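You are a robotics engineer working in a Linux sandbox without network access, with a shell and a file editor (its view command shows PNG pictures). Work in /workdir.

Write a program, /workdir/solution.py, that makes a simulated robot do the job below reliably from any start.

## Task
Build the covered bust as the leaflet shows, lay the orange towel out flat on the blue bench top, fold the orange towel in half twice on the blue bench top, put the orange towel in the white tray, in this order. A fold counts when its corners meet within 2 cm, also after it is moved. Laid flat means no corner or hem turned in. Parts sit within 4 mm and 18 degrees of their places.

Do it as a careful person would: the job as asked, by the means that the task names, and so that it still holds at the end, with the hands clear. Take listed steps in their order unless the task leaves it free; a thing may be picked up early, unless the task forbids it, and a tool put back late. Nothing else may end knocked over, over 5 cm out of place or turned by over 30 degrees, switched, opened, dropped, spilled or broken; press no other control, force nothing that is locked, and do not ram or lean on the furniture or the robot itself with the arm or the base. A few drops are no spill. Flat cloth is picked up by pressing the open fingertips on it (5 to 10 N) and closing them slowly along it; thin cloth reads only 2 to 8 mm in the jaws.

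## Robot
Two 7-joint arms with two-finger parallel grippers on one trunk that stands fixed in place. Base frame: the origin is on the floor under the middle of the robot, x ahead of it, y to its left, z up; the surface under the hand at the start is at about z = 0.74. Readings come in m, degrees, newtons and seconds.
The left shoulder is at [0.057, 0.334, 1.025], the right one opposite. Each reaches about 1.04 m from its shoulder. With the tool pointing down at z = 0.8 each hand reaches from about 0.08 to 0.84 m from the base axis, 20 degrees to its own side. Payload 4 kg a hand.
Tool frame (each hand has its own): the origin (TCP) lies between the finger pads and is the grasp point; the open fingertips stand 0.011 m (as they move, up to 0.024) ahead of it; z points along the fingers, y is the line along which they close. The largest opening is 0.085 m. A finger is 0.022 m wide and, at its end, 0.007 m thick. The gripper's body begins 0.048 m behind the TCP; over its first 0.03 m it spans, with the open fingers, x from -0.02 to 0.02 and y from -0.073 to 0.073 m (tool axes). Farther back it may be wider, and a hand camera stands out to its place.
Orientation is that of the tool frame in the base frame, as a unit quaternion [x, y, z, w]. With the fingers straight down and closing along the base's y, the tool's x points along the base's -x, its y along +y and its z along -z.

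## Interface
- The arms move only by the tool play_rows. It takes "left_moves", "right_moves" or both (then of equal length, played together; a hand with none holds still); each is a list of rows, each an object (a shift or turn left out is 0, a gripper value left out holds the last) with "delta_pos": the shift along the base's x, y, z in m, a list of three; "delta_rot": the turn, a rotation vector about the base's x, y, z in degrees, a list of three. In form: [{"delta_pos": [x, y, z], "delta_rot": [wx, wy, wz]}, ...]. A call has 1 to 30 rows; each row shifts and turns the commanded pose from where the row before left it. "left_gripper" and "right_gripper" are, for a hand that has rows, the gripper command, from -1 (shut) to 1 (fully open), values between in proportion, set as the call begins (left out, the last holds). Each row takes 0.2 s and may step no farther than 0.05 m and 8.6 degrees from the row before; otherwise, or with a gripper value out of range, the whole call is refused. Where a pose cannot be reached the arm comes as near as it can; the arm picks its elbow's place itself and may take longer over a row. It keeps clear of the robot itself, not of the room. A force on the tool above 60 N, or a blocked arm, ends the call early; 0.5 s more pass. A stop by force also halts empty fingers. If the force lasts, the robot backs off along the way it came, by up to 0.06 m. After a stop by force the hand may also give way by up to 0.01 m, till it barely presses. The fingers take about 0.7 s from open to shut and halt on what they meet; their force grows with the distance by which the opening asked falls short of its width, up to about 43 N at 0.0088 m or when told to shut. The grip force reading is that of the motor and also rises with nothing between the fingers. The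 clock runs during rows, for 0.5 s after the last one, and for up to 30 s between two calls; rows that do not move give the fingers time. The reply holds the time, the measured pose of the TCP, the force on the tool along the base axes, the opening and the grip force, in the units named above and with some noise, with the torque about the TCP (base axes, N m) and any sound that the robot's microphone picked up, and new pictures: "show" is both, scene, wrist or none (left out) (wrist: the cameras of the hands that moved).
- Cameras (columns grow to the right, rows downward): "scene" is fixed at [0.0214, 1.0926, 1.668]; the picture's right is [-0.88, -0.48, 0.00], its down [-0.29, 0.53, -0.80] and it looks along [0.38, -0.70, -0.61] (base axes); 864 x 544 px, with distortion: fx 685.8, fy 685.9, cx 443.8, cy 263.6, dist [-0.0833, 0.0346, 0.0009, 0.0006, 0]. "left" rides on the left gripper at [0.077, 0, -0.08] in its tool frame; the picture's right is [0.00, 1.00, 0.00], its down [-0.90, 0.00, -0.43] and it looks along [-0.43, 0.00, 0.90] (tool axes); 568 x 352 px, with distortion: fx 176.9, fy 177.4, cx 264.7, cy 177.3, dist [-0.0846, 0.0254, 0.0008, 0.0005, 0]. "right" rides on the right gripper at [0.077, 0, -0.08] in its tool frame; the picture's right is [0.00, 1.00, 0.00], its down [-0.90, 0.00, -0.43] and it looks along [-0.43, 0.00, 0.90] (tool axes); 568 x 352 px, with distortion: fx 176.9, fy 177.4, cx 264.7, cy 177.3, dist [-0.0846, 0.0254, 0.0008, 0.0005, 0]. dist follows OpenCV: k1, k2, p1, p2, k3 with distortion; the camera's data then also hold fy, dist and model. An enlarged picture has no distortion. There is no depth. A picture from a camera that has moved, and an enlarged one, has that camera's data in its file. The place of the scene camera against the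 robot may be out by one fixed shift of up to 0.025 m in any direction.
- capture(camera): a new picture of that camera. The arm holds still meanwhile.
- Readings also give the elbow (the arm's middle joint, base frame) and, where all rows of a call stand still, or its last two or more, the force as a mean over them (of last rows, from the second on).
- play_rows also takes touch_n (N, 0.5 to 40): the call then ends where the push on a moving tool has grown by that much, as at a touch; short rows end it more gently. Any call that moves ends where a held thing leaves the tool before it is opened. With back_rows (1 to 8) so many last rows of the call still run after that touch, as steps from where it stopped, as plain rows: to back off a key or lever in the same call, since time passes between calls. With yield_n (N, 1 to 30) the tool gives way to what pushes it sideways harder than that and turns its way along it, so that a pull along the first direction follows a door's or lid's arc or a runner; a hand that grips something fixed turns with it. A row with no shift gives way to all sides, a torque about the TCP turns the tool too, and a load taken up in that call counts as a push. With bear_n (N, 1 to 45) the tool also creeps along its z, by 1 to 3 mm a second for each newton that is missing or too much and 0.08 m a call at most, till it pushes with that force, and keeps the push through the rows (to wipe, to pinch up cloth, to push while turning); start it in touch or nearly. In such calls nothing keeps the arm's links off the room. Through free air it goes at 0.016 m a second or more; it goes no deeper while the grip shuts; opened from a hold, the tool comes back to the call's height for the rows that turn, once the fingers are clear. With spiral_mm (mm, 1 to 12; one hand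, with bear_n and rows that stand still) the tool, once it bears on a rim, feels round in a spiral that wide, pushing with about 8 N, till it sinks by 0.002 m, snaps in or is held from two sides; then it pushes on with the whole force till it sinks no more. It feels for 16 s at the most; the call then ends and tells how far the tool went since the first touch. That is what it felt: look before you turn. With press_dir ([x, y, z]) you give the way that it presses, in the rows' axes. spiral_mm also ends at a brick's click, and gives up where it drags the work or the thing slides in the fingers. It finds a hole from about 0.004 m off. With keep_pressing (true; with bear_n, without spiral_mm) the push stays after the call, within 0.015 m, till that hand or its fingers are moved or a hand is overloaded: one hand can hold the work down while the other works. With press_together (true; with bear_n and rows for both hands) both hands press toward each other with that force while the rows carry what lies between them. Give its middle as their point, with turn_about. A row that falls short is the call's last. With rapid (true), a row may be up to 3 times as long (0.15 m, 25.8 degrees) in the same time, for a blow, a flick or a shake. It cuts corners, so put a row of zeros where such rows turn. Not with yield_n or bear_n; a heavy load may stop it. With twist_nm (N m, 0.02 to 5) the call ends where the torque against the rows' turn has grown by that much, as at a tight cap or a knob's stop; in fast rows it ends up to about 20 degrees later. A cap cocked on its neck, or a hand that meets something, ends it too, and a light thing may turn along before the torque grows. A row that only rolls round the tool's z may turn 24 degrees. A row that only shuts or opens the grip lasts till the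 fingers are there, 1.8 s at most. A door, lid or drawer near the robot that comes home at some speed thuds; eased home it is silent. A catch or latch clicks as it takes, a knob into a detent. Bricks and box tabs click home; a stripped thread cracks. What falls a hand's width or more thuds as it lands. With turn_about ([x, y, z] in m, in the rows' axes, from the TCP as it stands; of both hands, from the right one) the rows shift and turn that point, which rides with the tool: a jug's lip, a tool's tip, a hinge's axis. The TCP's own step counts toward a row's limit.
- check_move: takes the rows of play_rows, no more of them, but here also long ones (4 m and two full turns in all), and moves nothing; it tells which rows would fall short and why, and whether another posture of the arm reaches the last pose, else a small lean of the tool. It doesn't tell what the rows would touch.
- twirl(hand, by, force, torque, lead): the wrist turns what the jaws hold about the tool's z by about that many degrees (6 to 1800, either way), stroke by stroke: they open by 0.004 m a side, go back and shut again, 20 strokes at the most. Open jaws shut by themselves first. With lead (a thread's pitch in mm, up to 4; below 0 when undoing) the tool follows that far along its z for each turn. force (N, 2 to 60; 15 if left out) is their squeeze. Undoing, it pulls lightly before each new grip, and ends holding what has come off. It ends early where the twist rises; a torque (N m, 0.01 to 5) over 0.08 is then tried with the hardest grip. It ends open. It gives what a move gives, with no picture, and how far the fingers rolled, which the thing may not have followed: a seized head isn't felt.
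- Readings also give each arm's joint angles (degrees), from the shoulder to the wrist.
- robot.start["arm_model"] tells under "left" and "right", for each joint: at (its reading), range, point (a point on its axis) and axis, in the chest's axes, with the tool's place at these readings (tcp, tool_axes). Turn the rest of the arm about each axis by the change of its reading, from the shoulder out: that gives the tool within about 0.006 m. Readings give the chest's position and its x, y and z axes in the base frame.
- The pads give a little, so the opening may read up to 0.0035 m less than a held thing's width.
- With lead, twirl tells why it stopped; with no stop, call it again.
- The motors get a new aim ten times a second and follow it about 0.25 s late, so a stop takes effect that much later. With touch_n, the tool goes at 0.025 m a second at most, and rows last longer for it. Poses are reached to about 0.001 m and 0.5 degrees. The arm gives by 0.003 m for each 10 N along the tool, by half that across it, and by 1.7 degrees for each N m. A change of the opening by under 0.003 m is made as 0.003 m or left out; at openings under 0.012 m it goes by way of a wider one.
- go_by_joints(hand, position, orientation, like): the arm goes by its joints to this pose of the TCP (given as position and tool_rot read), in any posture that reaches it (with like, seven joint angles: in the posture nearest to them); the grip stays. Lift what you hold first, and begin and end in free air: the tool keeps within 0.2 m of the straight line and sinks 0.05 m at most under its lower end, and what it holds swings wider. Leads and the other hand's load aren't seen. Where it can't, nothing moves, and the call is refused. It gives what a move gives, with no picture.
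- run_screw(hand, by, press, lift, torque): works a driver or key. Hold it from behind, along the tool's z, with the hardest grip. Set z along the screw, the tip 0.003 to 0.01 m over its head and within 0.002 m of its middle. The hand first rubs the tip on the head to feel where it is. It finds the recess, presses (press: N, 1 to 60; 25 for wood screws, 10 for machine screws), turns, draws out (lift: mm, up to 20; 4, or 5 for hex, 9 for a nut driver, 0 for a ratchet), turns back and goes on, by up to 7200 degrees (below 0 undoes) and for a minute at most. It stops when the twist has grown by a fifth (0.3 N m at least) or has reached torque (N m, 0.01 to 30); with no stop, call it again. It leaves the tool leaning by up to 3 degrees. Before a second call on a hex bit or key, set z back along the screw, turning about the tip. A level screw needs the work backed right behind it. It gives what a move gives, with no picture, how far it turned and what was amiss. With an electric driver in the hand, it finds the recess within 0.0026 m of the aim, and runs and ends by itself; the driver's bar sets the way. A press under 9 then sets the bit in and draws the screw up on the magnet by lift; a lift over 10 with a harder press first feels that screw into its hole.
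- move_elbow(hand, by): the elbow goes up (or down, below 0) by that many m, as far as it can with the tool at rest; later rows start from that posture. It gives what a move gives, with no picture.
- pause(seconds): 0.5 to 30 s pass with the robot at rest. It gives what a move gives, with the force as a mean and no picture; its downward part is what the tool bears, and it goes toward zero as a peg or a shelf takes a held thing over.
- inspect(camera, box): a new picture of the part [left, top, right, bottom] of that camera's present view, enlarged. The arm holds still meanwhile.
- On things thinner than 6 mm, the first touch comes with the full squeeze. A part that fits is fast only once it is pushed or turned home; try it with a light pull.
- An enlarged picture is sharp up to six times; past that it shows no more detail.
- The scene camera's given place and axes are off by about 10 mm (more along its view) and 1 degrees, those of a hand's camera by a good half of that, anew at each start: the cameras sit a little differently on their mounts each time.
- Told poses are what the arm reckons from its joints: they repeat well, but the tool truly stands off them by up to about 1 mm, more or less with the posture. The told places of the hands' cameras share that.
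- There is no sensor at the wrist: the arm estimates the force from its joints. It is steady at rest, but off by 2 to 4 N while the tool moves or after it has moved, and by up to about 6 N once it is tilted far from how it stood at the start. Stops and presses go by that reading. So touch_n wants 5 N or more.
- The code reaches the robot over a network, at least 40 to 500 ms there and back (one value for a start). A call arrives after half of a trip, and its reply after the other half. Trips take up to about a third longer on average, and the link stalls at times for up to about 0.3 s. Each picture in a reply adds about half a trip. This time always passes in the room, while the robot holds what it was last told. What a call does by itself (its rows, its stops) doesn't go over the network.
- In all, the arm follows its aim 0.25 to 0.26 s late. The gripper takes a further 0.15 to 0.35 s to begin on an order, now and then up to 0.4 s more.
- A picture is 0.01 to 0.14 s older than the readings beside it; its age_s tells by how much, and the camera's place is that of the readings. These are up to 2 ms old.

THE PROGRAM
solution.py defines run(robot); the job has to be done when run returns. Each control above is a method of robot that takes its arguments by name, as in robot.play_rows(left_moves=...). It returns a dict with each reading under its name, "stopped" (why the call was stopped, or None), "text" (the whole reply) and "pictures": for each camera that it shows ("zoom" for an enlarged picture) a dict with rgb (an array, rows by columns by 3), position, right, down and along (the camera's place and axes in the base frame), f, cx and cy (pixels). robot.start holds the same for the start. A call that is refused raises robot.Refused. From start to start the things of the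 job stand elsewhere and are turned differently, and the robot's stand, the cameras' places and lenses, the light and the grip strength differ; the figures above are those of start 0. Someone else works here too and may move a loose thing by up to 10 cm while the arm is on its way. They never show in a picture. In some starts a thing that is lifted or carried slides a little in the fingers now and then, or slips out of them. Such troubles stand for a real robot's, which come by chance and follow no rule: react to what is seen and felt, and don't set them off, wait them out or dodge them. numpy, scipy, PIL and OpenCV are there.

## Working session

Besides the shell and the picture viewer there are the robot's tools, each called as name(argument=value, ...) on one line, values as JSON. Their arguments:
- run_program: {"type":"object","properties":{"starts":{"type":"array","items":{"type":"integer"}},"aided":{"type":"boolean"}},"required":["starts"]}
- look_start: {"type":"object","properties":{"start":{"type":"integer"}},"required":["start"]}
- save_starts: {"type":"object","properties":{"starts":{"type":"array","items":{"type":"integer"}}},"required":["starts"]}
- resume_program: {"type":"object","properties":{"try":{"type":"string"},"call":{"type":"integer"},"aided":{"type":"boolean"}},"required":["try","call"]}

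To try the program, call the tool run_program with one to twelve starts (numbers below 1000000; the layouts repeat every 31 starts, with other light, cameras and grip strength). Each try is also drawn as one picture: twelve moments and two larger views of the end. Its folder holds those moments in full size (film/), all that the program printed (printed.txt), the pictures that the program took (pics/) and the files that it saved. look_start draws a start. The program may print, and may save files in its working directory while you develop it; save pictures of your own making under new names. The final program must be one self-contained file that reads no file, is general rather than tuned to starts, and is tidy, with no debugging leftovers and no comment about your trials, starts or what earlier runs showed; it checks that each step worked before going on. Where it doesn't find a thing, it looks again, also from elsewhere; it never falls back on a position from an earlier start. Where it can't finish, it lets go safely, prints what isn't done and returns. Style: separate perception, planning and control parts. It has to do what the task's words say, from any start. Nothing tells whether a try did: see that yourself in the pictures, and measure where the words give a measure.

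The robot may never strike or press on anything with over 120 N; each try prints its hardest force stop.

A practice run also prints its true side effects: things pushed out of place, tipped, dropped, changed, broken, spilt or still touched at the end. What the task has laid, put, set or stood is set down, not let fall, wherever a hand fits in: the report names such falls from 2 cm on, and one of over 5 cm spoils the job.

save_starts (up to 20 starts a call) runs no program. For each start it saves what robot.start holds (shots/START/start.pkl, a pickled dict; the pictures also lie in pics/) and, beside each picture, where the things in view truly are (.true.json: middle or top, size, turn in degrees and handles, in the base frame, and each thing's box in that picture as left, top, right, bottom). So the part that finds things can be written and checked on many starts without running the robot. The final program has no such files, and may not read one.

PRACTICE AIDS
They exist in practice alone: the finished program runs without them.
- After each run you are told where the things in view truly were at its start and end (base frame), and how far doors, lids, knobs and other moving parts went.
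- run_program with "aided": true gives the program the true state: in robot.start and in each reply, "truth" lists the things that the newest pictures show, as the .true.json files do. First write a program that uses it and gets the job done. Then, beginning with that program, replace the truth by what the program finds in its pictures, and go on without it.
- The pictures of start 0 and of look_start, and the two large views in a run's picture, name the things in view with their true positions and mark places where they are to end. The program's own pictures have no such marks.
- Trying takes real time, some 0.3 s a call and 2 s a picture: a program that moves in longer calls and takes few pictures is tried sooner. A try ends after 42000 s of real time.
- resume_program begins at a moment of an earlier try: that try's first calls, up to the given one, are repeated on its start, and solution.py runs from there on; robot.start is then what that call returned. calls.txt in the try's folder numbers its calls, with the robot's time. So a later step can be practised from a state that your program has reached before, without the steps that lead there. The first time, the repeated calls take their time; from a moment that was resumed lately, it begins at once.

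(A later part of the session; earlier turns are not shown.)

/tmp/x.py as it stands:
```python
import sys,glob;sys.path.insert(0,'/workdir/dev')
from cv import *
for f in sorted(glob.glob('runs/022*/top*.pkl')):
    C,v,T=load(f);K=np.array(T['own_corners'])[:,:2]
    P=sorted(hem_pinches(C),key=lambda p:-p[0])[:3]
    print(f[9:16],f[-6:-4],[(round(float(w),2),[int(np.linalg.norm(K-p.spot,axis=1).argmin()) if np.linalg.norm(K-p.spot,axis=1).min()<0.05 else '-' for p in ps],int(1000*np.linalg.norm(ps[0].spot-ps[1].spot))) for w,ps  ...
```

```bash
cd /workdir && cat src/60_bust.py dev/dbg.py dev/x.py dev/d1.py
```

```text
# ======================================================================================
# Job: the bust
# ======================================================================================


class Bust:
    """Builds the bust on its stand with the left hand and covers it."""

    hand = "left"
    order = (*PARTS, COVER)

    def __init__(self, place):
        self.place, self.arms, self.poses = place, place.arms, place.poses
        self.nose_seen = False

    def build(self):
        built = self.place.built
        for _ in range(16):
            goal = self.check_stand()
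            if len(built) == len(self.order):
                return
            self.add(self.order[len(built)], goal)
        raise Trouble(f"the {self.order[min(len(built), 3)].name} could not be put in its place")

    def sight(self, thing):
        """Look at the thing from above, and more widely if it is not at its last place. Returns the view, or None."""
        near = {STAND: 0.1, COVER: 0.14}.get(thing, 0.06)
        for radius in (near, near + 0.12, near) if self.poses[thing] is not None else ():
            view = self.place.view_of(self.hand, self.poses[thing], radius, 0.36 if thing is COVER else 0.3)
            others = [pose for other, pose in self.poses.items()
                      if other in PARTS and other not in (thing, *self.place.built) and pose is not None]
            pose = find([view], thing, taken=others)
            debug('sight', thing, pose)
            if pose is not None:
                moved = np.linalg.norm(pose[:2] - self.poses[thing][:2])
                self.poses[thing] = pose if thing is not STAND else np.r_[pose[:2], self.poses[thing][2]]
                if moved < 0.03:
                    return view
            elif radius > near:
                break
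        return None

    def locate(self, thing):
        """Find the thing wherever it is, and stand it up if it has fallen over. Returns a view of it."""
        view = self.sight(thing)
        for _ in range(3):
            if view is None:
                self.place.survey(SURVEY[1:4])
                view = self.sight(thing)
            if view is None and thing in PARTS:
                self.poses[thing] = None
                self.stand_up(thing)
                view = self.sight(thing)
        if view is None:
            raise Trouble(f"the {thing.name} was not found upright")
        return view

    def check_stand(self):
        """Look at the stand and at what was last put on it. Returns the pose that the next thing is to have."""
        built = self.place.built
        if COVER in built:
            view = self.place.view_of(self.hand, self.poses[STAND], 0.14, 0.4)
            debug('cover check', COVER, find([view], COVER, 0.014), 0.014)
            if not gone(view, COVER, *seat_pose(COVER, self.poses[STAND])):
                return None
            built.remove(COVER)
        view = self.locate(STAND)
        nose = nose_heading(view, self.poses[STAND])
        if nose is not None and not (self.nose_seen and abs(wrap(nose - self.poses[STAND][2])) < 3):
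            self.poses[STAND][2], self.nose_seen = nose, True
        debug(f'nose {nose}')
        if not self.nose_seen:
            raise Trouble("the lettering of the stand was not found")
        while built and not self.shows_seated(view, built[-1]):
            view = self.place.view_of(self.hand, self.poses[STAND], 0.07, 0.25, (-0.04, 0))
            if not self.shows_seated(view, built[-1]):
                self.poses[built.pop()] = None
        thing = self.order[len(built)]
        goal, level = seat_pose(thing, self.poses[STAND])
        peg = None if thing is COVER else find_peg(view, goal, level + HOLDS[thing].peg)
        debug(f'peg {None if peg is None else 1000 * (peg - goal[:2])}')
        return goal if peg is None else np.r_[peg, goal[2]]

    def shows_seated(self, view, part):
        pose, level = seat_pose(part, self.poses[STAND])
        inside = silhouette(view, part, pose, level, 0.003)
        share = (mask_of(view, part)[::3, ::3] & inside).sum() / max(inside.sum(), 1)
        debug(f'seated {part.name} {share:.2f}')
        return share > 0.7

    def add(self, thing, goal):
        """One try at taking the thing and setting it in its place."""
        arms, hand, place, hold = self.arms, self.hand, self.place, HOLDS[thing]
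        rise, level = 0.16 if thing is COVER else hold.peg + 0.03, hold.seat[1]
        self.locate(thing)
        grasp, goal, gap = choose_grasp(hand, thing, self.poses[thing], goal, level, rise, place.obstacles(thing, *place.built))
        debug(f'grasp {grasp} gap {gap:.3f}')
        if gap < 0.002:
            self.make_room(thing)
            return
        position, attitude = hand_on(hand, thing, grasp, goal, level) if self.pick(thing, grasp) else (None, None)
        if position is None:
            return
        if (self.carry(thing, (position + rise * UP, attitude))
                and not gone(arms.look(hand, at_height(self.poses[STAND], 0.02), 0.09), STAND, self.poses[STAND])
                and self.insert(thing, position)):
            self.let_go(thing)
            debug('released', thing, goal, level)
            place.built.append(thing)
        elif self.holds(thing):
            if np.linalg.norm((arms.position(hand) - position)[:2]) < 0.02:
                arms.go(hand, np.r_[arms.position(hand)[:2], position[2] + rise], step=0.01)
            self.put_down(thing, grasp, self.poses[thing])
        else:
            debug('LOST')
            arms.go(hand, at_height(arms.position(hand), max(0.24, arms.position(hand)[2] - BENCH_Z)), opening=FULL_OPENING)

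    def holds(self, thing):
        return abs(self.arms.width(self.hand) - HOLDS[thing].width) < 0.006

    def pick(self, thing, grasp):
        """Close the hand on the upright thing. False if it is not where it was seen."""
        arms, hand, hold = self.arms, self.hand, HOLDS[thing]
        position, attitude = hand_on(hand, thing, grasp, self.poses[thing])
        above = (0.04 if thing is COVER else thing.height + 0.045 - hold.point[2]) * UP
        if not self.place.travel(hand, (position + above, attitude), opening=hold.opening):
            arms.go_home()
            return False
        if gone(arms.look(hand, position, 0.06), thing, self.poses[thing]):
            debug('gone')
            return False
        if arms.follow({hand: [(position + 0.6 * above, attitude), (position, attitude)]}, step=0.01, touch_n=10):
            arms.grip([hand], hold.width + 0.003, rest=2)
            arms.grip([hand], 0, rest=3)
            debug('gripped')
            if self.holds(thing):
                return True
        self.let_go(thing)
        return False

    def carry(self, thing, goal):
        arms, hand, balls = self.arms, self.hand, thing.solid.balls
        turn = Rotation.from_euler("z", self.poses[thing][2], degrees=True)
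        load = np.c_[(arms.rotation(hand).inv() * turn).apply(balls[:, :3] - HOLDS[thing].point), balls[:, 3] + 0.002]
        arrived = self.place.travel(hand, goal, thing, load, step=0.025, turn=6)
        debug(f'carried {arrived}')
        return arrived and self.holds(thing)

    def insert(self, thing, seat):
        """Feel for the seat with the held thing, straight down so as not to tip it, and press it home.

        The thing may have slid in the fingers, so a stop well below another one also counts as the seat.
        """
        arms, hand, depth = self.arms, self.hand, HOLDS[thing].peg
        if not arms.go(hand, seat + (depth + 0.025) * UP, step=0.005, touch_n=8):
            arms.shift(hand, 0.02 * UP)
            return False
        stops, offsets = [], list(turned(probe_offsets(), arms.yaw[hand]))
        while offsets and self.holds(thing):
            spot = seat[:2] + offsets.pop(0)
            highest = max([height for height, _ in stops], default=depth)
            arms.go(hand, np.r_[spot, arms.position(hand)[2]], rest=1)
            arms.go(hand, np.r_[spot, seat[2] - 0.001], step=0.002, touch_n=7)
            debug(f'probe {(spot - seat[:2]) * 1000} {1000 * (arms.position(hand) - seat)}')
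            for force, sunk in ((15, 0.001), (22, 0.003)) if thing in PARTS else ():
                if arms.position(hand)[2] < seat[2] + highest - sunk:
                    arms.grip([hand], 0, rest=6, bear_n=force, press_dir=[0, 0, -1])
                    debug(f'pressed {1000 * (arms.position(hand) - seat)}')
            height = arms.position(hand)[2] - seat[2]
            if height < max(0.5 * depth, highest - 0.7 * depth):
                return height > -0.012 and self.holds(thing)
            stops.append((height, spot - seat[:2]))
            lowest, offset = min(stops, key=lambda stop: stop[0])
            if lowest < height - 0.7 * depth and len(stops) < 30:
                offsets.insert(0, offset)
            arms.go(hand, np.r_[spot, seat[2] + height + depth + 0.003], step=0.01)
        return False

    def let_go(self, thing):
        self.arms.grip([self.hand], HOLDS[thing].opening, rest=4)
        self.arms.shift(self.hand, 0.06 * UP, step=0.02)

    def put_down(self, thing, grasp, pose):
        """Stand the held thing on the bench."""
        position, attitude = hand_on(self.hand, thing, grasp, pose)
        self.carry(thing, (position + 0.04 * UP, attitude))
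        self.arms.go(self.hand, position - 0.004 * UP, attitude, step=0.003, touch_n=7)
        self.let_go(thing)
        self.poses[thing] = pose

    def make_room(self, thing):
        """Move away the loose thing that stands nearest to this one, or else this one itself."""
        place = self.place
        loose = [other for other in self.order if other not in place.built and self.poses[other] is not None]
        loose.sort(key=lambda other: (other is thing, np.linalg.norm(self.poses[other][:2] - self.poses[thing][:2])))
        for other in loose:
            self.locate(other)
            pose, columns = self.poses[other], place.obstacles(other)
            spot = free_spots(place.plan, place.obstacles())[0]
            grasp, goal, gap = choose_grasp(self.hand, other, pose, np.r_[spot, pose[2]], 0.0, 0.03, columns)
            if gap > 0.002 and self.pick(other, grasp):
                self.put_down(other, grasp, goal)
                return

    def stand_up(self, part):
        """One try at finding a fallen part and standing it up."""
        arms, hand, place = self.arms, self.hand, self.place
        for spot in sorted(place.plan.patches(part.material), key=lambda spot: np.linalg.norm(spot - [0.5, 0.25]))[:4]:
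            if not reachable(hand, *leaned_to_reach(hand, at_height(spot, 0.1), np.array([120.0, 0, 0]))):
                continue
            views = [place.view_of(hand, spot, 0.07, 0.24, 0.13 * direction(angle)) for angle in (90, 180, 270)]
            fallen = find_fallen(views + [place.view_of(hand, spot, 0.07)], part, spot)
            debug(f'fallen {spot * 1000} {None if fallen is None else (fallen[0].apply(UP) * 100, fallen[1] * 1000)}', part, np.r_[spot, 0])
            if fallen is None:
                continue
            columns = place.obstacles(part)
            free = free_spots(place.plan, columns)[0]
            moves = righting_moves(hand, part, *fallen, free, columns)
            for taking, setting, width in islice(moves, 25):
                back = [end[0] - 0.06 * tool_rotation(end[1]).apply(UP) for end in (taking, setting)]
                high = [(at_height(end[0], 0.14), end[1]) for end in (taking, setting)]
                if arms.can_follow({hand: [high[0], taking, *high, setting]}):
                    break
            else:
                continue
            debug(f'righting {taking} {setting} {width}')
            if not (place.travel(hand, (back[0], taking[1]), opening=width + 0.018) or arms.go(hand, back[0], taking[1])):
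                return
            arms.go(hand, *taking, step=0.008, touch_n=10)
            arms.grip([hand], width + 0.003, rest=2)
            arms.grip([hand], 0, rest=3)
            debug('righting grip')
            if arms.width(hand) > width / 2:
                arms.shift(hand, 0.06 * UP, step=0.02)
                load = np.array([[0, 0, 0.01, 0.06]])
                if place.travel(hand, (setting[0] + 0.025 * UP, setting[1]), part, load, step=0.025, turn=6):
                    arms.go(hand, setting[0] - 0.004 * UP, step=0.004, touch_n=6)
            debug(f'righting set {1000 * (arms.position(hand) - setting[0])}')
            arms.grip([hand], min(width + 0.03, FULL_OPENING), rest=4)
            arms.shift(hand, -0.07 * arms.rotation(hand).apply(UP), step=0.015)
            self.poses[part] = np.r_[free, 0]
            return



import pickle,time
TRUTH={};G={};LOG=open('log.txt','w',buffering=1)
def log(*a): print(*a,file=LOG)
np.set_printoptions(precision=1,suppress=True,linewidth=200)
class Spy:
    """dev wrapper: keeps truth, prints stops"""
    def __init__(s,r):
        s._r=r;s.Refused=r.Refused;s.start=dict(r.start);s.note(r.start);s.n=0;s.last=r.start
        if 'left_position' not in s.start or not {'left','right','scene'}<=set(s.start.get('pictures') or {}):
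            pics={h:s.note(r.capture(camera=h))['pictures'][h] for h in('left','right','scene')}
            s.start=dict(r.pause(seconds=0.5));s.start['pictures']=pics;s.n=4
        G['spy']=s
    def note(s,r):
        for t in r.get('truth') or []: TRUTH[t['name']+('_top' if 'top' in t else '')]=t
        if 'left_position' in r: s.last=r
        if r.get('stopped'): log('  STOP',r['time_s'],r['stopped'].split('; the comm')[0])
        return r
    def __getattr__(s,n):
        f=getattr(s._r,n)
        def call(**k):
            s.n+=1;return s.note(f(**k))
        return call
def st(A,h):
    r=A.reading;return f"t={r['time_s']} p={r[h+'_position']} F={r[h+'_force']} w={r[h+'_width']} ff={r[h+'_finger_force']}"
def tw():
    t=TRUTH['orange towel'];return f"{t['own_corners']} open {t['lies_open']} top {t['top_z']}"
NAMES={'stand':'bust stand','cover':'clear dust cover','plinth':'walnut plinth','neck':'grey bust neck','head':'grey bust head'}
def debug(msg,thing=None,pose=None,level=0.0):
    r=G['spy'].last;o=f"#{G['spy'].n} t{r['time_s']:.0f} {msg}"
    if thing is not None:
        o+=' '+thing.name
        t=TRUTH.get(NAMES[thing.name])
        if pose is None: o+=' None'
        elif t:
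            y=t['yaw']+180;q=np.array(t['centre'][:2])+direction(y)*{'head':-0.0192,'neck':-0.0062}.get(thing.name,0)
            o+=f" true-est {(q-pose[:2])*1000} z {(t['foot_top_z'][0]-0.74-level)*1000:.0f} yaw {wrap(y-pose[2],thing.period or 360) if thing is not COVER else 0:.1f} tilt {t['tilt']}"
        else: o+=f" {pose*[1000,1000,1]}"
    log(o+f" | w {r['left_width']*1000:.1f} F {r['left_force']} j7 {r['left_joint angles'][6]:.0f}")
_v=[0]
def debug_view(view,cloth):
    _v[0]+=1;pickle.dump((view.picture,view.bench_tone,TRUTH['orange towel'],G['arms'].mount['left' if G['arms'].position('left')@[0,1,0]<0.3 else 'right']),open(f'top{_v[0]:02d}.pkl','wb'))
    q,m=cloth.quadrilateral()
    log(f"#{G['spy'].n} t{G['spy'].last['time_s']:.0f} VIEW{_v[0]} {tw()} area {cloth.area/.1045:.2f} whole {cloth.whole} misfit {m*1000:.0f} sides {np.linalg.norm(q-np.roll(q,1,0),axis=1)*1000}")
def setup(robot,bust=True):
    """survey and bust, or the state that an earlier try saved"""
    import os
    S=Spy(robot);A=G['arms']=Arms(S);P=Workplace(A)
    if robot.start['time_s']>1:
        d=pickle.load(open('/workdir/dev/state.pkl','rb'));A.mount,A.bench_tone=d['mount'],d['tone'];P.plan=BenchPlan.__new__(BenchPlan);P.plan.__dict__=d['plan'];P.plan.grid=Grid((0.15, -0.95), (1.25, 0.95), 0.005)
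        P.poses=dict(zip(P.poses,d['poses']));P.built=list(Bust.order);return S,A,P
    P.survey()
    if bust: Bust(P).build()
    pickle.dump(dict(mount=A.mount,tone=A.bench_tone,plan={k:v for k,v in P.plan.__dict__.items() if k not in('views','grid')},poses=list(P.poses.values())),open('state.pkl','wb'))
    log(f'#{S.n} BUST DONE');return S,A,P

_n=[0]
def save(im,tag):
    im=np.ascontiguousarray(im);cv2.putText(im,tag,(5,20),0,0.55,(255,255,0),1)
    _n[0]+=1;cv2.imwrite(f'x{_n[0]:02d}.png',im[...,::-1])
def tc():
    t=TRUTH['orange towel'];return f"{np.round(1000*(np.array(t['own_corners'])-[0,0,.74])).astype(int).tolist()} open {t['lies_open']} top {1000*(t['top_z']-.74):.0f}"
def scene(A,tag='',p=None,r=45,h='left'):
    S=A.robot;p=A.position(h)+A.rotation(h).apply([0,0,0.02]) if p is None else p;L=S.start['pictures']['scene'];x=p-L['position']
    u=np.array([x@L['right'],x@L['down']])/(x@L['along'])*L['f']+[L['cx'],L['cy']]
    im=S.inspect(camera='scene',box=[int(max(u[0]-r,0)),int(max(u[1]-r,0)),int(min(u[0]+r,864)),int(min(u[1]+r,544))])['pictures']['zoom']['rgb']
    save(cv2.resize(np.ascontiguousarray(im[:,160:704]),(330,330),interpolation=cv2.INTER_AREA),tag);log(f'#{S.n} {tag} {tc()} w {A.width("left")*1000:.1f} {A.width("right")*1000:.1f}')
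def wrist(A,h,tag,r=0.04):
    v=A.look(h,A.position(h)+A.rotation(h).apply([0,0,0.02]),r);save(cv2.resize(v.rgb[:,108:460],(330,330)),tag);log(f'#{A.robot.n} {tag} {tc()} w {A.width("left")*1000:.1f} {A.width("right")*1000:.1f}')
def lr(spots):
    s=sorted(spots,key=lambda p:-p[1]);return dict(zip(SIDE,s))
def drag(A,spots,shifts,force=5,rows=8):
    w={h:hand_over(h,spots[h],0,SIDE[h]*90) for h in spots}
    A.follow({h:[leaned_to_reach(h,*raised(w[h],0.1)),raised(w[h],0.03)] for h in w},opening=0.012)
    A.follow({h:[raised(w[h],0.006)] for h in w},step=0.012)
    A.grip(spots,0.012,rest=4,bear_n=force,press_dir=[0,0,-1])
    A.reading=A.robot.play_rows(**{h+'_moves':[{'delta_pos':[*(np.array(shifts[h])/rows).tolist(),0]}]*rows for h in spots},bear_n=force,press_dir=[0,0,-1])
    log('dragged',[(1000*(A.position(h)-w[h][0]),A.force(h)) for h in w])
    A.follow({h:[raised(A.waypoint(h),0.05)] for h in w},step=0.02)
def corners(T):
    c=T.see();q,_=c.quadrilateral();o=q[np.argsort(q[:,0])];return c,lr(o[:2]),lr(o[2:])
def variant():
    f='/workdir/dev/variant.txt';v=int(open(f).read());open(f,'w').write(str(v+1));log('VARIANT',v);return v
def gather(A,ws,opening,force=7,steps=4):
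    A.follow({h:[leaned_to_reach(h,*raised(w,0.12)),raised(w,0.04)] for h,w in ws.items()},opening=opening)
    A.follow({h:[raised(w,0.008)] for h,w in ws.items()},step=0.014)
    A.grip(ws,opening,rest=5,bear_n=force,press_dir=[0,0,-1])
    for s in range(1,steps+1): A.grip(ws,opening*(1-s/steps),rest=2,bear_n=force,press_dir=[0,0,-1])
def release(A,hs,out,opening=0.024):
    o=np.r_[out,0]
    A.follow({h:[(A.position(h)+o*opening/2,None)] for h in hs},step=0.008,opening=opening,rest=2)
    A.follow({h:[(A.position(h)+o*0.03+z*UP,None) for z in(0,0.05)] for h in hs},step=0.008)
def fold1(A,T):
    c,N,F=corners(T)
    M={h:(N[h]+F[h])/2 for h in SIDE};u=unit(M['left']-M['right']);span=np.linalg.norm(M['left']-M['right'])-0.034
    ws={h:hand_over(h,M[h]-SIDE[h]*0.017*u,0,heading(u)-90+SIDE[h]*90) for h in SIDE}
    gather(A,ws,0.05)
    A.follow({h:[raised(ws[h],0.16)] for h in SIDE},step=0.02)
    f,m=T.site
    def play(*c,**k): return A.follow({h:[hand_over(h,np.array([f+a,m+SIDE[h]*span/2]),z,SIDE[h]*90) for a,z in c] for h in SIDE},**k)
    play((-0.045,0.16),(-0.045,0.05),step=0.02,rest=2);scene(A,'edge',r=100)
    play((0.02,0.025),(0.13,0.02),(0.16,0.008),step=0.015)
    release(A,SIDE,[1,0])
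    T.near=np.array([f+0.12,m]);T.see();log(f'#{A.robot.n} FOLD1',tc())
def fold2(A,T,force=8,op=0.05):
    c,N,F=corners(T);f,m=T.site
    mid=(sum(N.values())+sum(F.values()))/4;u=unit(N['left']+F['left']-N['right']-F['right']);v=turned(u,-90)
    span=0.11;sg={'left':-1,'right':1};ws={}
    for h,s in sg.items():
        spot=mid+s*v*span/2
        ws[h]=fingertips_at(spot,unwound(h,at_height(spot,0),np.r_[heading(v)+180,v*(32 if s<0 else 0)]))
    swing=-90-heading(v)
    def turnp(sh,z,x): return {h:fingertips_at(x+turned(sg[h]*v*span/2,sh*swing),np.r_[ws[h][1][0]+sh*swing,(1-sh)*turned(ws[h][1][1:],sh*swing)+sh*np.array([0,-SIDE[h]*(24 if sg[h]<0 else 6)])],z) for h in SIDE}
    P_=[turnp(0,0.22,mid),turnp(.5,0.22,mid),turnp(1,0.22,mid)]
    gather(A,ws,op,force);wrist(A,'left','pinched2',0.06);wrist(A,'right','pinched2',0.06)
    log(A.follow({h:[p[h] for p in P_] for h in SIDE},step=0.02,turn=6))
    def play(*c,**k): return A.follow({h:[turnp(1,z,np.array([f+a,m]))[h] for a,z in c] for h in SIDE},**k)
    scene(A,'up2',r=90,p=A.position('right')-0.1*UP)
    log(play((-0.045,0.22),(-0.045,0.06),step=0.02,rest=2));scene(A,'edge2',r=90,p=A.position('right')-0.1*UP)
    log(play((0.02,0.03),(0.19,0.025),(0.22,0.012),step=0.015));wrist(A,'right','end2',0.09)
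    release(A,SIDE,[1,0],0.03);T.near=np.array([f+0.13,m]);T.see();log(f'#{A.robot.n} FOLD2',tc())
def tipoff(o): return np.interp(o,[0,0.02,0.04,0.06,0.085],[0.0238,0.0232,0.0215,0.018,0.011])
def stow(A,T,v):
    c,N,F=corners(T);f,m=T.site;h='right';tray=T.place.plan.tray
    e,near=(F['left']+F['right'])/2,(N['left']+N['right'])/2;inw=unit(near-e)
    o,leans,force=[(0.072,(4,4,5,7,10,12,12),7),(0.05,(6,7,9,13,16,16),7),(0.08,(3,3,3,3,3,3,3),10)][v];d=o-0.006
    yaw=heading(inw)%360-270;n=len(leans)-1
    def pose(k,z=0.004):
        op=o*(1-k/n);att=np.r_[yaw,leans[k]*inw];R=tool_rotation(att);y=R.apply([0,1,0]);y*=np.sign(y[:2]@inw)
        return at_height(e+d*inw,z)-y*op/2-R.apply(UP)*tipoff(op),att
    A.follow({h:[raised(pose(0),0.12),raised(pose(0),0.04)]},opening=o);A.follow({h:[raised(pose(0),0.006)]},step=0.014)
    pr=dict(bear_n=force,press_dir=[0,0,-1]);A.grip([h],o,rest=5,**pr);log('z',1000*(A.position(h)-pose(0)[0]),A.reading['right_torque'])
    for k in range(1,n+1):
        dp=pose(k)[0]-pose(k-1)[0];dr=(tool_rotation(pose(k)[1])*tool_rotation(pose(k-1)[1]).inv()).as_rotvec(degrees=True)
        A.reading=A.robot.play_rows(right_moves=[{'delta_pos':[dp[0],dp[1],0],'delta_rot':dr.tolist()},{'delta_pos':[0,0,0]}],right_gripper=gripper_command(o*(1-k/n)),**pr)
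        if k in(n//2,n): wrist(A,h,f'k{k}',0.09);log('z',1000*(A.position(h)-pose(k)[0]),A.reading['right_torque'])
    A.follow({h:[hand_over(h,e+a*inw,z,yaw) for a,z in((d+0.005,0.05),(d+0.03,0.11),(0.15,0.2))]},step=0.02);scene(A,'up3',r=90,p=A.position(h)-0.1*UP)
    def play(*c,**k): return A.follow({h:[hand_over(h,np.array([a,tray[1]+0.003]),z,-90) for a,z in c]},**k)
    L=0.1875-d;t=tray[0];play((f-0.04,0.2),(f-0.04,L-0.02),step=0.02,turn=6,rest=2);scene(A,'hang',r=90,p=A.position(h)-0.08*UP)
    play((f+0.04,0.08),(t+0.0,0.055),(t+0.095-d,0.015),step=0.012);wrist(A,h,'end3',0.09)
    A.follow({h:[(A.position(h)+[0.03,0,0],None)]},step=0.008,opening=0.06,rest=2);A.follow({h:[raised(A.waypoint(h),0.06)]},step=0.01)
    T.near=tray[:2];T.see();log(f'#{A.robot.n} STOW',tc(),TRUTH['white tray']['centre'])
def stow2(A,T,v,crease=None):
    c,N,F=corners(T);log('STANDING',tc());f,m=T.site;h='right';tray=T.place.plan.tray
    e,near=(F['left']+F['right'])/2,(N['left']+N['right'])/2;inw=unit(near-e);yaw=heading(inw)%360-270
    log('edge',1000*e,1000*crease)
    w=hand_over(h,crease,0,yaw)
    A.follow({h:[raised(w,0.12),raised(w,0.06)]},opening=0.06);wrist(A,h,'above',0.1);A.follow({h:[raised(w,0.006)]},step=0.014)
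    for o in(0.04,0.02,0): A.grip([h],o,rest=2)
    wrist(A,h,'regrasp',0.09);t=tray[0]
    if v==0:
        A.follow({h:[hand_over(h,crease+a*inw,z,yaw) for a,z in((0.005,0.05),(0.04,0.12),(0.12,0.2))]},step=0.02);scene(A,'up3',r=90,p=A.position(h)-0.1*UP)
        def play(*c,**k): return A.follow({h:[hand_over(h,np.array([a,tray[1]+0.003]),z,-90) for a,z in c]},**k)
        play((f-0.04,0.2),(f-0.04,0.12),step=0.02,turn=6,rest=2)
        play((f+0.04,0.07),(t+0.0,0.05),(t+0.075,0.015),step=0.012);out=[1,0]
    else:
        end=np.array([t,tray[1]-0.078]);L=np.linalg.norm(end-crease);way=unit(end-crease);th0=wrap(heading(-inw)-heading(way));P=[]
        for s in np.linspace(0,L,15)[1:]:
            p=crease+way*s;th=2*np.degrees(np.arctan(np.tan(np.radians(th0/2))*np.exp(-s/0.11)))
            z=np.interp(p[1]-tray[1],[-0.078,0,0.06,0.15,0.2],[0.016,0.035,0.05,0.05,0.02])
            P.append(hand_over(h,p,z,heading(way)+th-90))
        A.follow({h:P[:8]},step=0.015);scene(A,'rim',r=90,p=A.position(h)-0.03*UP);A.follow({h:P[8:]},step=0.015);out=[0,-1]
    wrist(A,h,'end3',0.09);o=np.r_[out,0]
    A.follow({h:[(A.position(h)+o*0.008,None)]},step=0.008,opening=0.02,rest=2);A.follow({h:[(A.position(h)+o*0.012+0.03*UP,None),(A.position(h)+o*0.012+0.07*UP,None)]},step=0.01)
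    T.near=tray[:2];T.see();log(f'#{A.robot.n} STOW',tc(),TRUTH['white tray']['centre'])
TRIES=5
def run(robot):
    global VARIANT
    VARIANT=int(abs(robot.start['left_position'][0])*1e4)%2
    S,A,P=setup(robot);A.go_home();T=Towel(P)
    try: T.spread();log('FLAT')
    except Trouble as e: log(e);T.see()
```

```bash
cd /workdir && cat src/20_things.py | head -120; cat tools/tlog.sh tools/ed.py dev/cv.py; grep -h "FOLD\|STOW\|STANDING" runs/03[3-9]*/log.txt runs/04*/log.txt | cut -c1-220
```

```text
# ======================================================================================
# Perception: the bust's parts, the stand and the cover
# ======================================================================================
# A pose is [x, y, yaw]. A part's own frame has its origin at the hole in its foot and x toward the nose.


def placed(points, pose, level=0.0):
    """Points of a thing's own frame, with the thing at that pose and so high over the bench."""
    return turned(points, pose[2]) + at_height(pose, level)


class Hulls:
    """A solid made of convex pieces, each given by its corners."""

    def __init__(self, *pieces):
        self.balls = np.c_[np.vstack(pieces), np.zeros(sum(map(len, pieces)))]
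        self.cuts = np.cumsum([len(piece) for piece in pieces])[:-1]

    def gaps(self, view, pixels, centres):
        """How far the pixels' rays pass outside the solid whose corners stand at these centres."""
        gaps = []
        for piece in np.split(view.project(centres), self.cuts):
            corners = piece[cv2.convexHull(piece.astype(np.float32), returnPoints=False)[:, 0]]
            edges = np.roll(corners, -1, axis=0) - corners
            normals = edges[:, ::-1] * [1, -1] / np.linalg.norm(edges, axis=1, keepdims=True)
            gaps.append((pixels @ normals.T - (corners * normals).sum(axis=1)).max(axis=1))
        return np.min(gaps, axis=0) * view.pixel_size(centres.mean(axis=0))

    def surface(self):
        shares = np.array([(a, b, 20 - a - b) for a in range(21) for b in range(21 - a)]) / 20
        points = np.vstack([shares @ piece[face] for piece in np.split(self.balls[:, :3], self.cuts)
                            for face in ConvexHull(piece).simplices])
        return points[np.unique(np.round(points / 0.0025), axis=0, return_index=True)[1]]


class Balls:
    """A solid made of overlapping balls, given as x, y, z and radius in millimetres."""

    def __init__(self, balls):
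        self.balls = np.array(balls) / 1000

    def gaps(self, view, pixels, centres):
        """How far the pixels' rays pass outside the solid whose balls stand at these centres."""
        offsets = centres - view.origin
        across = (offsets ** 2).sum(axis=1) - (view.rays(pixels) @ offsets.T) ** 2
        return (np.sqrt(np.maximum(across, 0)) - self.balls[:, 3]).min(axis=1)

    def surface(self):
        ways = Rotation.random(150, random_state=0).apply(UP)
        points = (self.balls[:, None, :3] + self.balls[:, None, 3:] * ways).reshape(-1, 3)
        depth = (self.balls[:, 3] - np.linalg.norm(points[:, None] - self.balls[:, :3], axis=2)).max(axis=1)
        return np.maximum(points[depth < 0.0003], [-1, -1, 0])


def block(half, low, high):
    return [[x, y, z] for x in (-half, half) for y in (-half, half) for z in (low, high)]


def rings(*sizes):
    """Corners of a round solid with these (radius, height) pairs."""
    return np.array([[*(radius * direction(angle)), height] for radius, height in sizes for angle in range(0, 360, 10)])


def mirrored(height, half):
    """Corners of a level section that is alike on both sides, from those of one side in millimetres."""
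    return [[x / 1000, side * y / 1000, height] for x, y in half for side in (1, -1)]


# height: of the face that the next thing sits on; period: the turn after which it looks the same (0: any)
Thing = namedtuple("Thing", "name material backdrop solid height period tolerance")
STAND = Thing("stand", "black", "clear", Hulls(rings((0.0668, 0), (0.0668, 0.013))), 0.020, 0, 0.003)
COVER = Thing("cover", "tint", "bench", Hulls(rings((0.059, 0), (0.0625, 0.148))), 0.15, 0, 0.003)
PLINTH = Thing("plinth", "wood", "clear", Hulls(block(0.023, 0, 0.022), block(0.003, 0.022, 0.042)), 0.022, 90, 0.0015)
NECK = Thing("neck", "stone", "clear", Hulls(
    np.vstack([mirrored(0, [(24.7, 0), (20.1, 9.3), (14.3, 17.8), (-6.2, 17.7), (-17.8, 12.6), (-18.7, 0)]),
               mirrored(0.024, [(23.0, 9.3), (7.0, 18.4), (-12.0, 11.0)]),
               mirrored(0.048, [(32.6, 0), (26.4, 8.3), (20.0, 13.8), (12.0, 16.2), (4.0, 14.0), (-4.4, 9.5)])]),
    np.add(block(0.003, 0.048, 0.064), [0.0137, 0, 0])), 0.048, 360, 0.0016)
HEAD = Thing("head", "stone", "clear", Balls([
    [0.6, -2.5, 17.1, 16.4], [8.6, 0.5, 12.8, 18.6], [44.1, 0.1, 11.1, 10.3], [-2.9, -12.0, 39.3, 7.8],
    [-3.8, 11.2, 47.2, 6.7], [30.4, 0.1, 12.3, 12.0], [-4.9, -11.2, 53.4, 5.1], [-2.4, 11.5, 36.0, 8.0],
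    [-0.4, 2.9, 14.9, 15.7], [-5.7, 11.3, 59.0, 4.1], [14.4, -0.6, 18.3, 16.1], [-2.1, -11.3, 31.9, 8.4],
    [-0.9, -0.1, 13.8, 17.9], [53.4, 0.1, 15.8, 5.0], [5.2, 12.2, 6.8, 8.0], [5.7, -10.7, 8.2, 9.3],
    [4.3, -0.8, 30.5, 6.7], [38.5, -1.0, 9.0, 10.0], [39.2, 0.1, 13.0, 10.0], [-2.5, 12.1, 29.0, 7.9],
    [-5.5, -11.5, 60.6, 2.7], [-4.0, -12.0, 46.8, 6.6], [14.6, -7.4, 8.3, 9.6], [-1.3, -0.1, 11.7, 17.5],
    [-5.0, 3.1, 3.0, 9.9], [23.6, -0.2, 14.1, 12.9]]), 0.065, 360, 0.0013)
PARTS = (PLINTH, NECK, HEAD)


def mask_of(view, thing, least=5):
    mask = view.shows(thing.material, least)
    if thing.name in ("plinth", "neck"):
        mask = mask | view.shows("brass", 3)
    return cv2.morphologyEx(mask, cv2.MORPH_CLOSE, disc(5))


def contours_of(mask):
    return cv2.findContours(mask, cv2.RETR_EXTERNAL, cv2.CHAIN_APPROX_NONE)[0]


def outlines(view, thing, share=0.3):
    """For each patch of the thing's material: its contour, and the part of it that borders on the bench."""
    by_bench = cv2.dilate(view.shows(thing.backdrop), disc(11))
    by_bench[[0, -1]] = by_bench[:, [0, -1]] = 0
    for contour in contours_of(mask_of(view, thing)):
        free = by_bench[contour[:, 0, 1], contour[:, 0, 0]] > 0
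        if free.sum() > 60 and free.mean() > share:
            yield contour, contour[free, 0][::1 + free.sum() // 150].astype(float)


def fit_pose(view, pixels, thing, guess, level):
    """The pose near the guess at which the thing's outline passes through the pixels, and how far off it is."""
    def gaps(pose):
        return thing.solid.gaps(view, pixels, placed(thing.solid.balls[:, :3], pose, level))

    scale = np.array([0.001, 0.001, 3.0 if thing.period else 0.0])
    fit = least_squares(lambda step: gaps(guess + step * scale) / 0.001, np.zeros(3), loss="soft_l1", max_nfev=25)
    return guess + fit.x * scale, float(np.percentile(np.abs(fit.fun), 75)) * 0.001


#!/bin/bash
# towel part of the logs: tlog.sh RUN starts...
r=$1;shift;for s in "$@"; do echo "== $s"; f=/workdir/runs/${r}_start$s/log.txt; (grep -q "BUST DONE" $f && sed -n '/BUST DONE/,$p' $f || cat $f) | sed 's/| w .*//; s/array//g; s/np.float64//g; s/  */ /g; s/-0\. /0 /g; s/whole True //' | sed "${KEEP:+;}$([ -z "$KEEP" ] && echo 's/ \[\[0.*\]\] open/ open/')" | grep -v "pairs \[\]\| site " | cut -c1-${W:-170}; done
def sub(p,*pairs):
    p='/workdir/'+p;s=open(p).read()
    for a,b in pairs:
        if isinstance(a,tuple): i=s.index(a[0]);j=s.index(a[1],i) if a[1] else len(s);s=s[:i]+b+s[j:]
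        else:
            assert a in s,a
            s=s.replace(a,b)
    open(p,'w').write(s)
"""offline: corner detector on saved top views. usage: cv.py cols scale pkl..."""
import sys,pickle;sys.path.insert(0,'/workdir/dev')
from sol import *
def render(C,v,T,tag,half=0.25):
    c=(C.outline.min(0)+C.outline.max(0))/2;g=Grid(c-half,c+half,0.001)
    im=np.ascontiguousarray(g.draw(v,v.rgb,0.002)[::-1,::-1]);px=lambda k:(int((c[1]+half-k[1])*1000),int((c[0]+half-k[0])*1000))
    for i,k in enumerate(T['own_corners']): cv2.circle(im,px(k),4,(0,255,0),1)
    for k in C.corners:
        if k.score>0.08:
            for j in(0,1): cv2.line(im,px(k.tip),px(k.tip+0.03*k.hems[j]),(255,255,255) if j==k.striped else(0,255,255),1)
            cv2.putText(im,f'{k.score:.2f}',px(k.tip),0,0.6,(255,255,0),2)
    cv2.putText(im,f"{tag} {T['lies_open']} {C.area/.1045:.2f} {'' if C.whole else 'CUT'} {'FLAT' if C.lies_flat() else ''}",(5,20),0,0.6,(255,255,0),1)
    return im
def load(f):
    d=pickle.load(open(f,'rb'));v=View(d[0],d[3] if len(d)>3 else np.zeros(6),d[1]);return Cloth(v,np.array(d[2]['centre'])),v,d[2]
if __name__=='__main__':
    ims=[render(*load(f),f.split('/')[-2][4:].replace('start','s')+f[-6:-4].rjust(3)) for f in sys.argv[3:]];n=int(sys.argv[1])
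    ims+=[ims[0]*0]*(-len(ims)%n);im=np.vstack([np.hstack(ims[i:i+n]) for i in range(0,len(ims),n)])
    cv2.imwrite('/workdir/view/a.png',cv2.resize(im,None,fx=float(sys.argv[2]),fy=float(sys.argv[2]),interpolation=cv2.INTER_AREA)[...,::-1])
#25 FOLD2 [[433, -58, 1], [426, -66, 1], [424, -53, 3], [430, -51, 7]] open 0.27 top 17
#26 STOW [[529, -414, 5], [459, -426, 5], [458, -414, 7], [485, -397, 7]] open 0.27 top 49 [0.56, -0.476, 0.755]
#27 STOW [[543, -282, 1], [533, -277, 8], [432, -433, 29], [639, -534, 5]] open 0.32 top 59 [0.56, -0.476, 0.755]
#27 STOW [[533, -299, 1], [427, -316, 8], [652, -530, 8], [658, -523, 5]] open 0.35 top 43 [0.56, -0.476, 0.755]
#27 STOW [[443, -405, 5], [451, -402, 6], [454, -401, 9], [466, -401, 11]] open 0.25 top 32 [0.56, -0.476, 0.755]
#26 STOW [[461, -401, 5], [460, -406, 6], [451, -425, 10], [464, -425, 12]] open 0.27 top 32 [0.56, -0.476, 0.755]
STANDING [[424, -60, 1], [417, -69, 1], [415, -56, 3], [421, -54, 7]] open 0.26 top 18
#26 STOW [[488, -381, 5], [482, -390, 5], [474, -407, 9], [486, -405, 12]] open 0.28 top 26 [0.56, -0.476, 0.755]
STANDING [[424, -60, 1], [417, -69, 1], [415, -56, 3], [421, -54, 7]] open 0.26 top 18
#25 STOW [[634, -391, 5], [626, -388, 6], [631, -386, 9], [634, -403, 12]] open 0.26 top 28 [0.561, -0.477, 0.755]
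```

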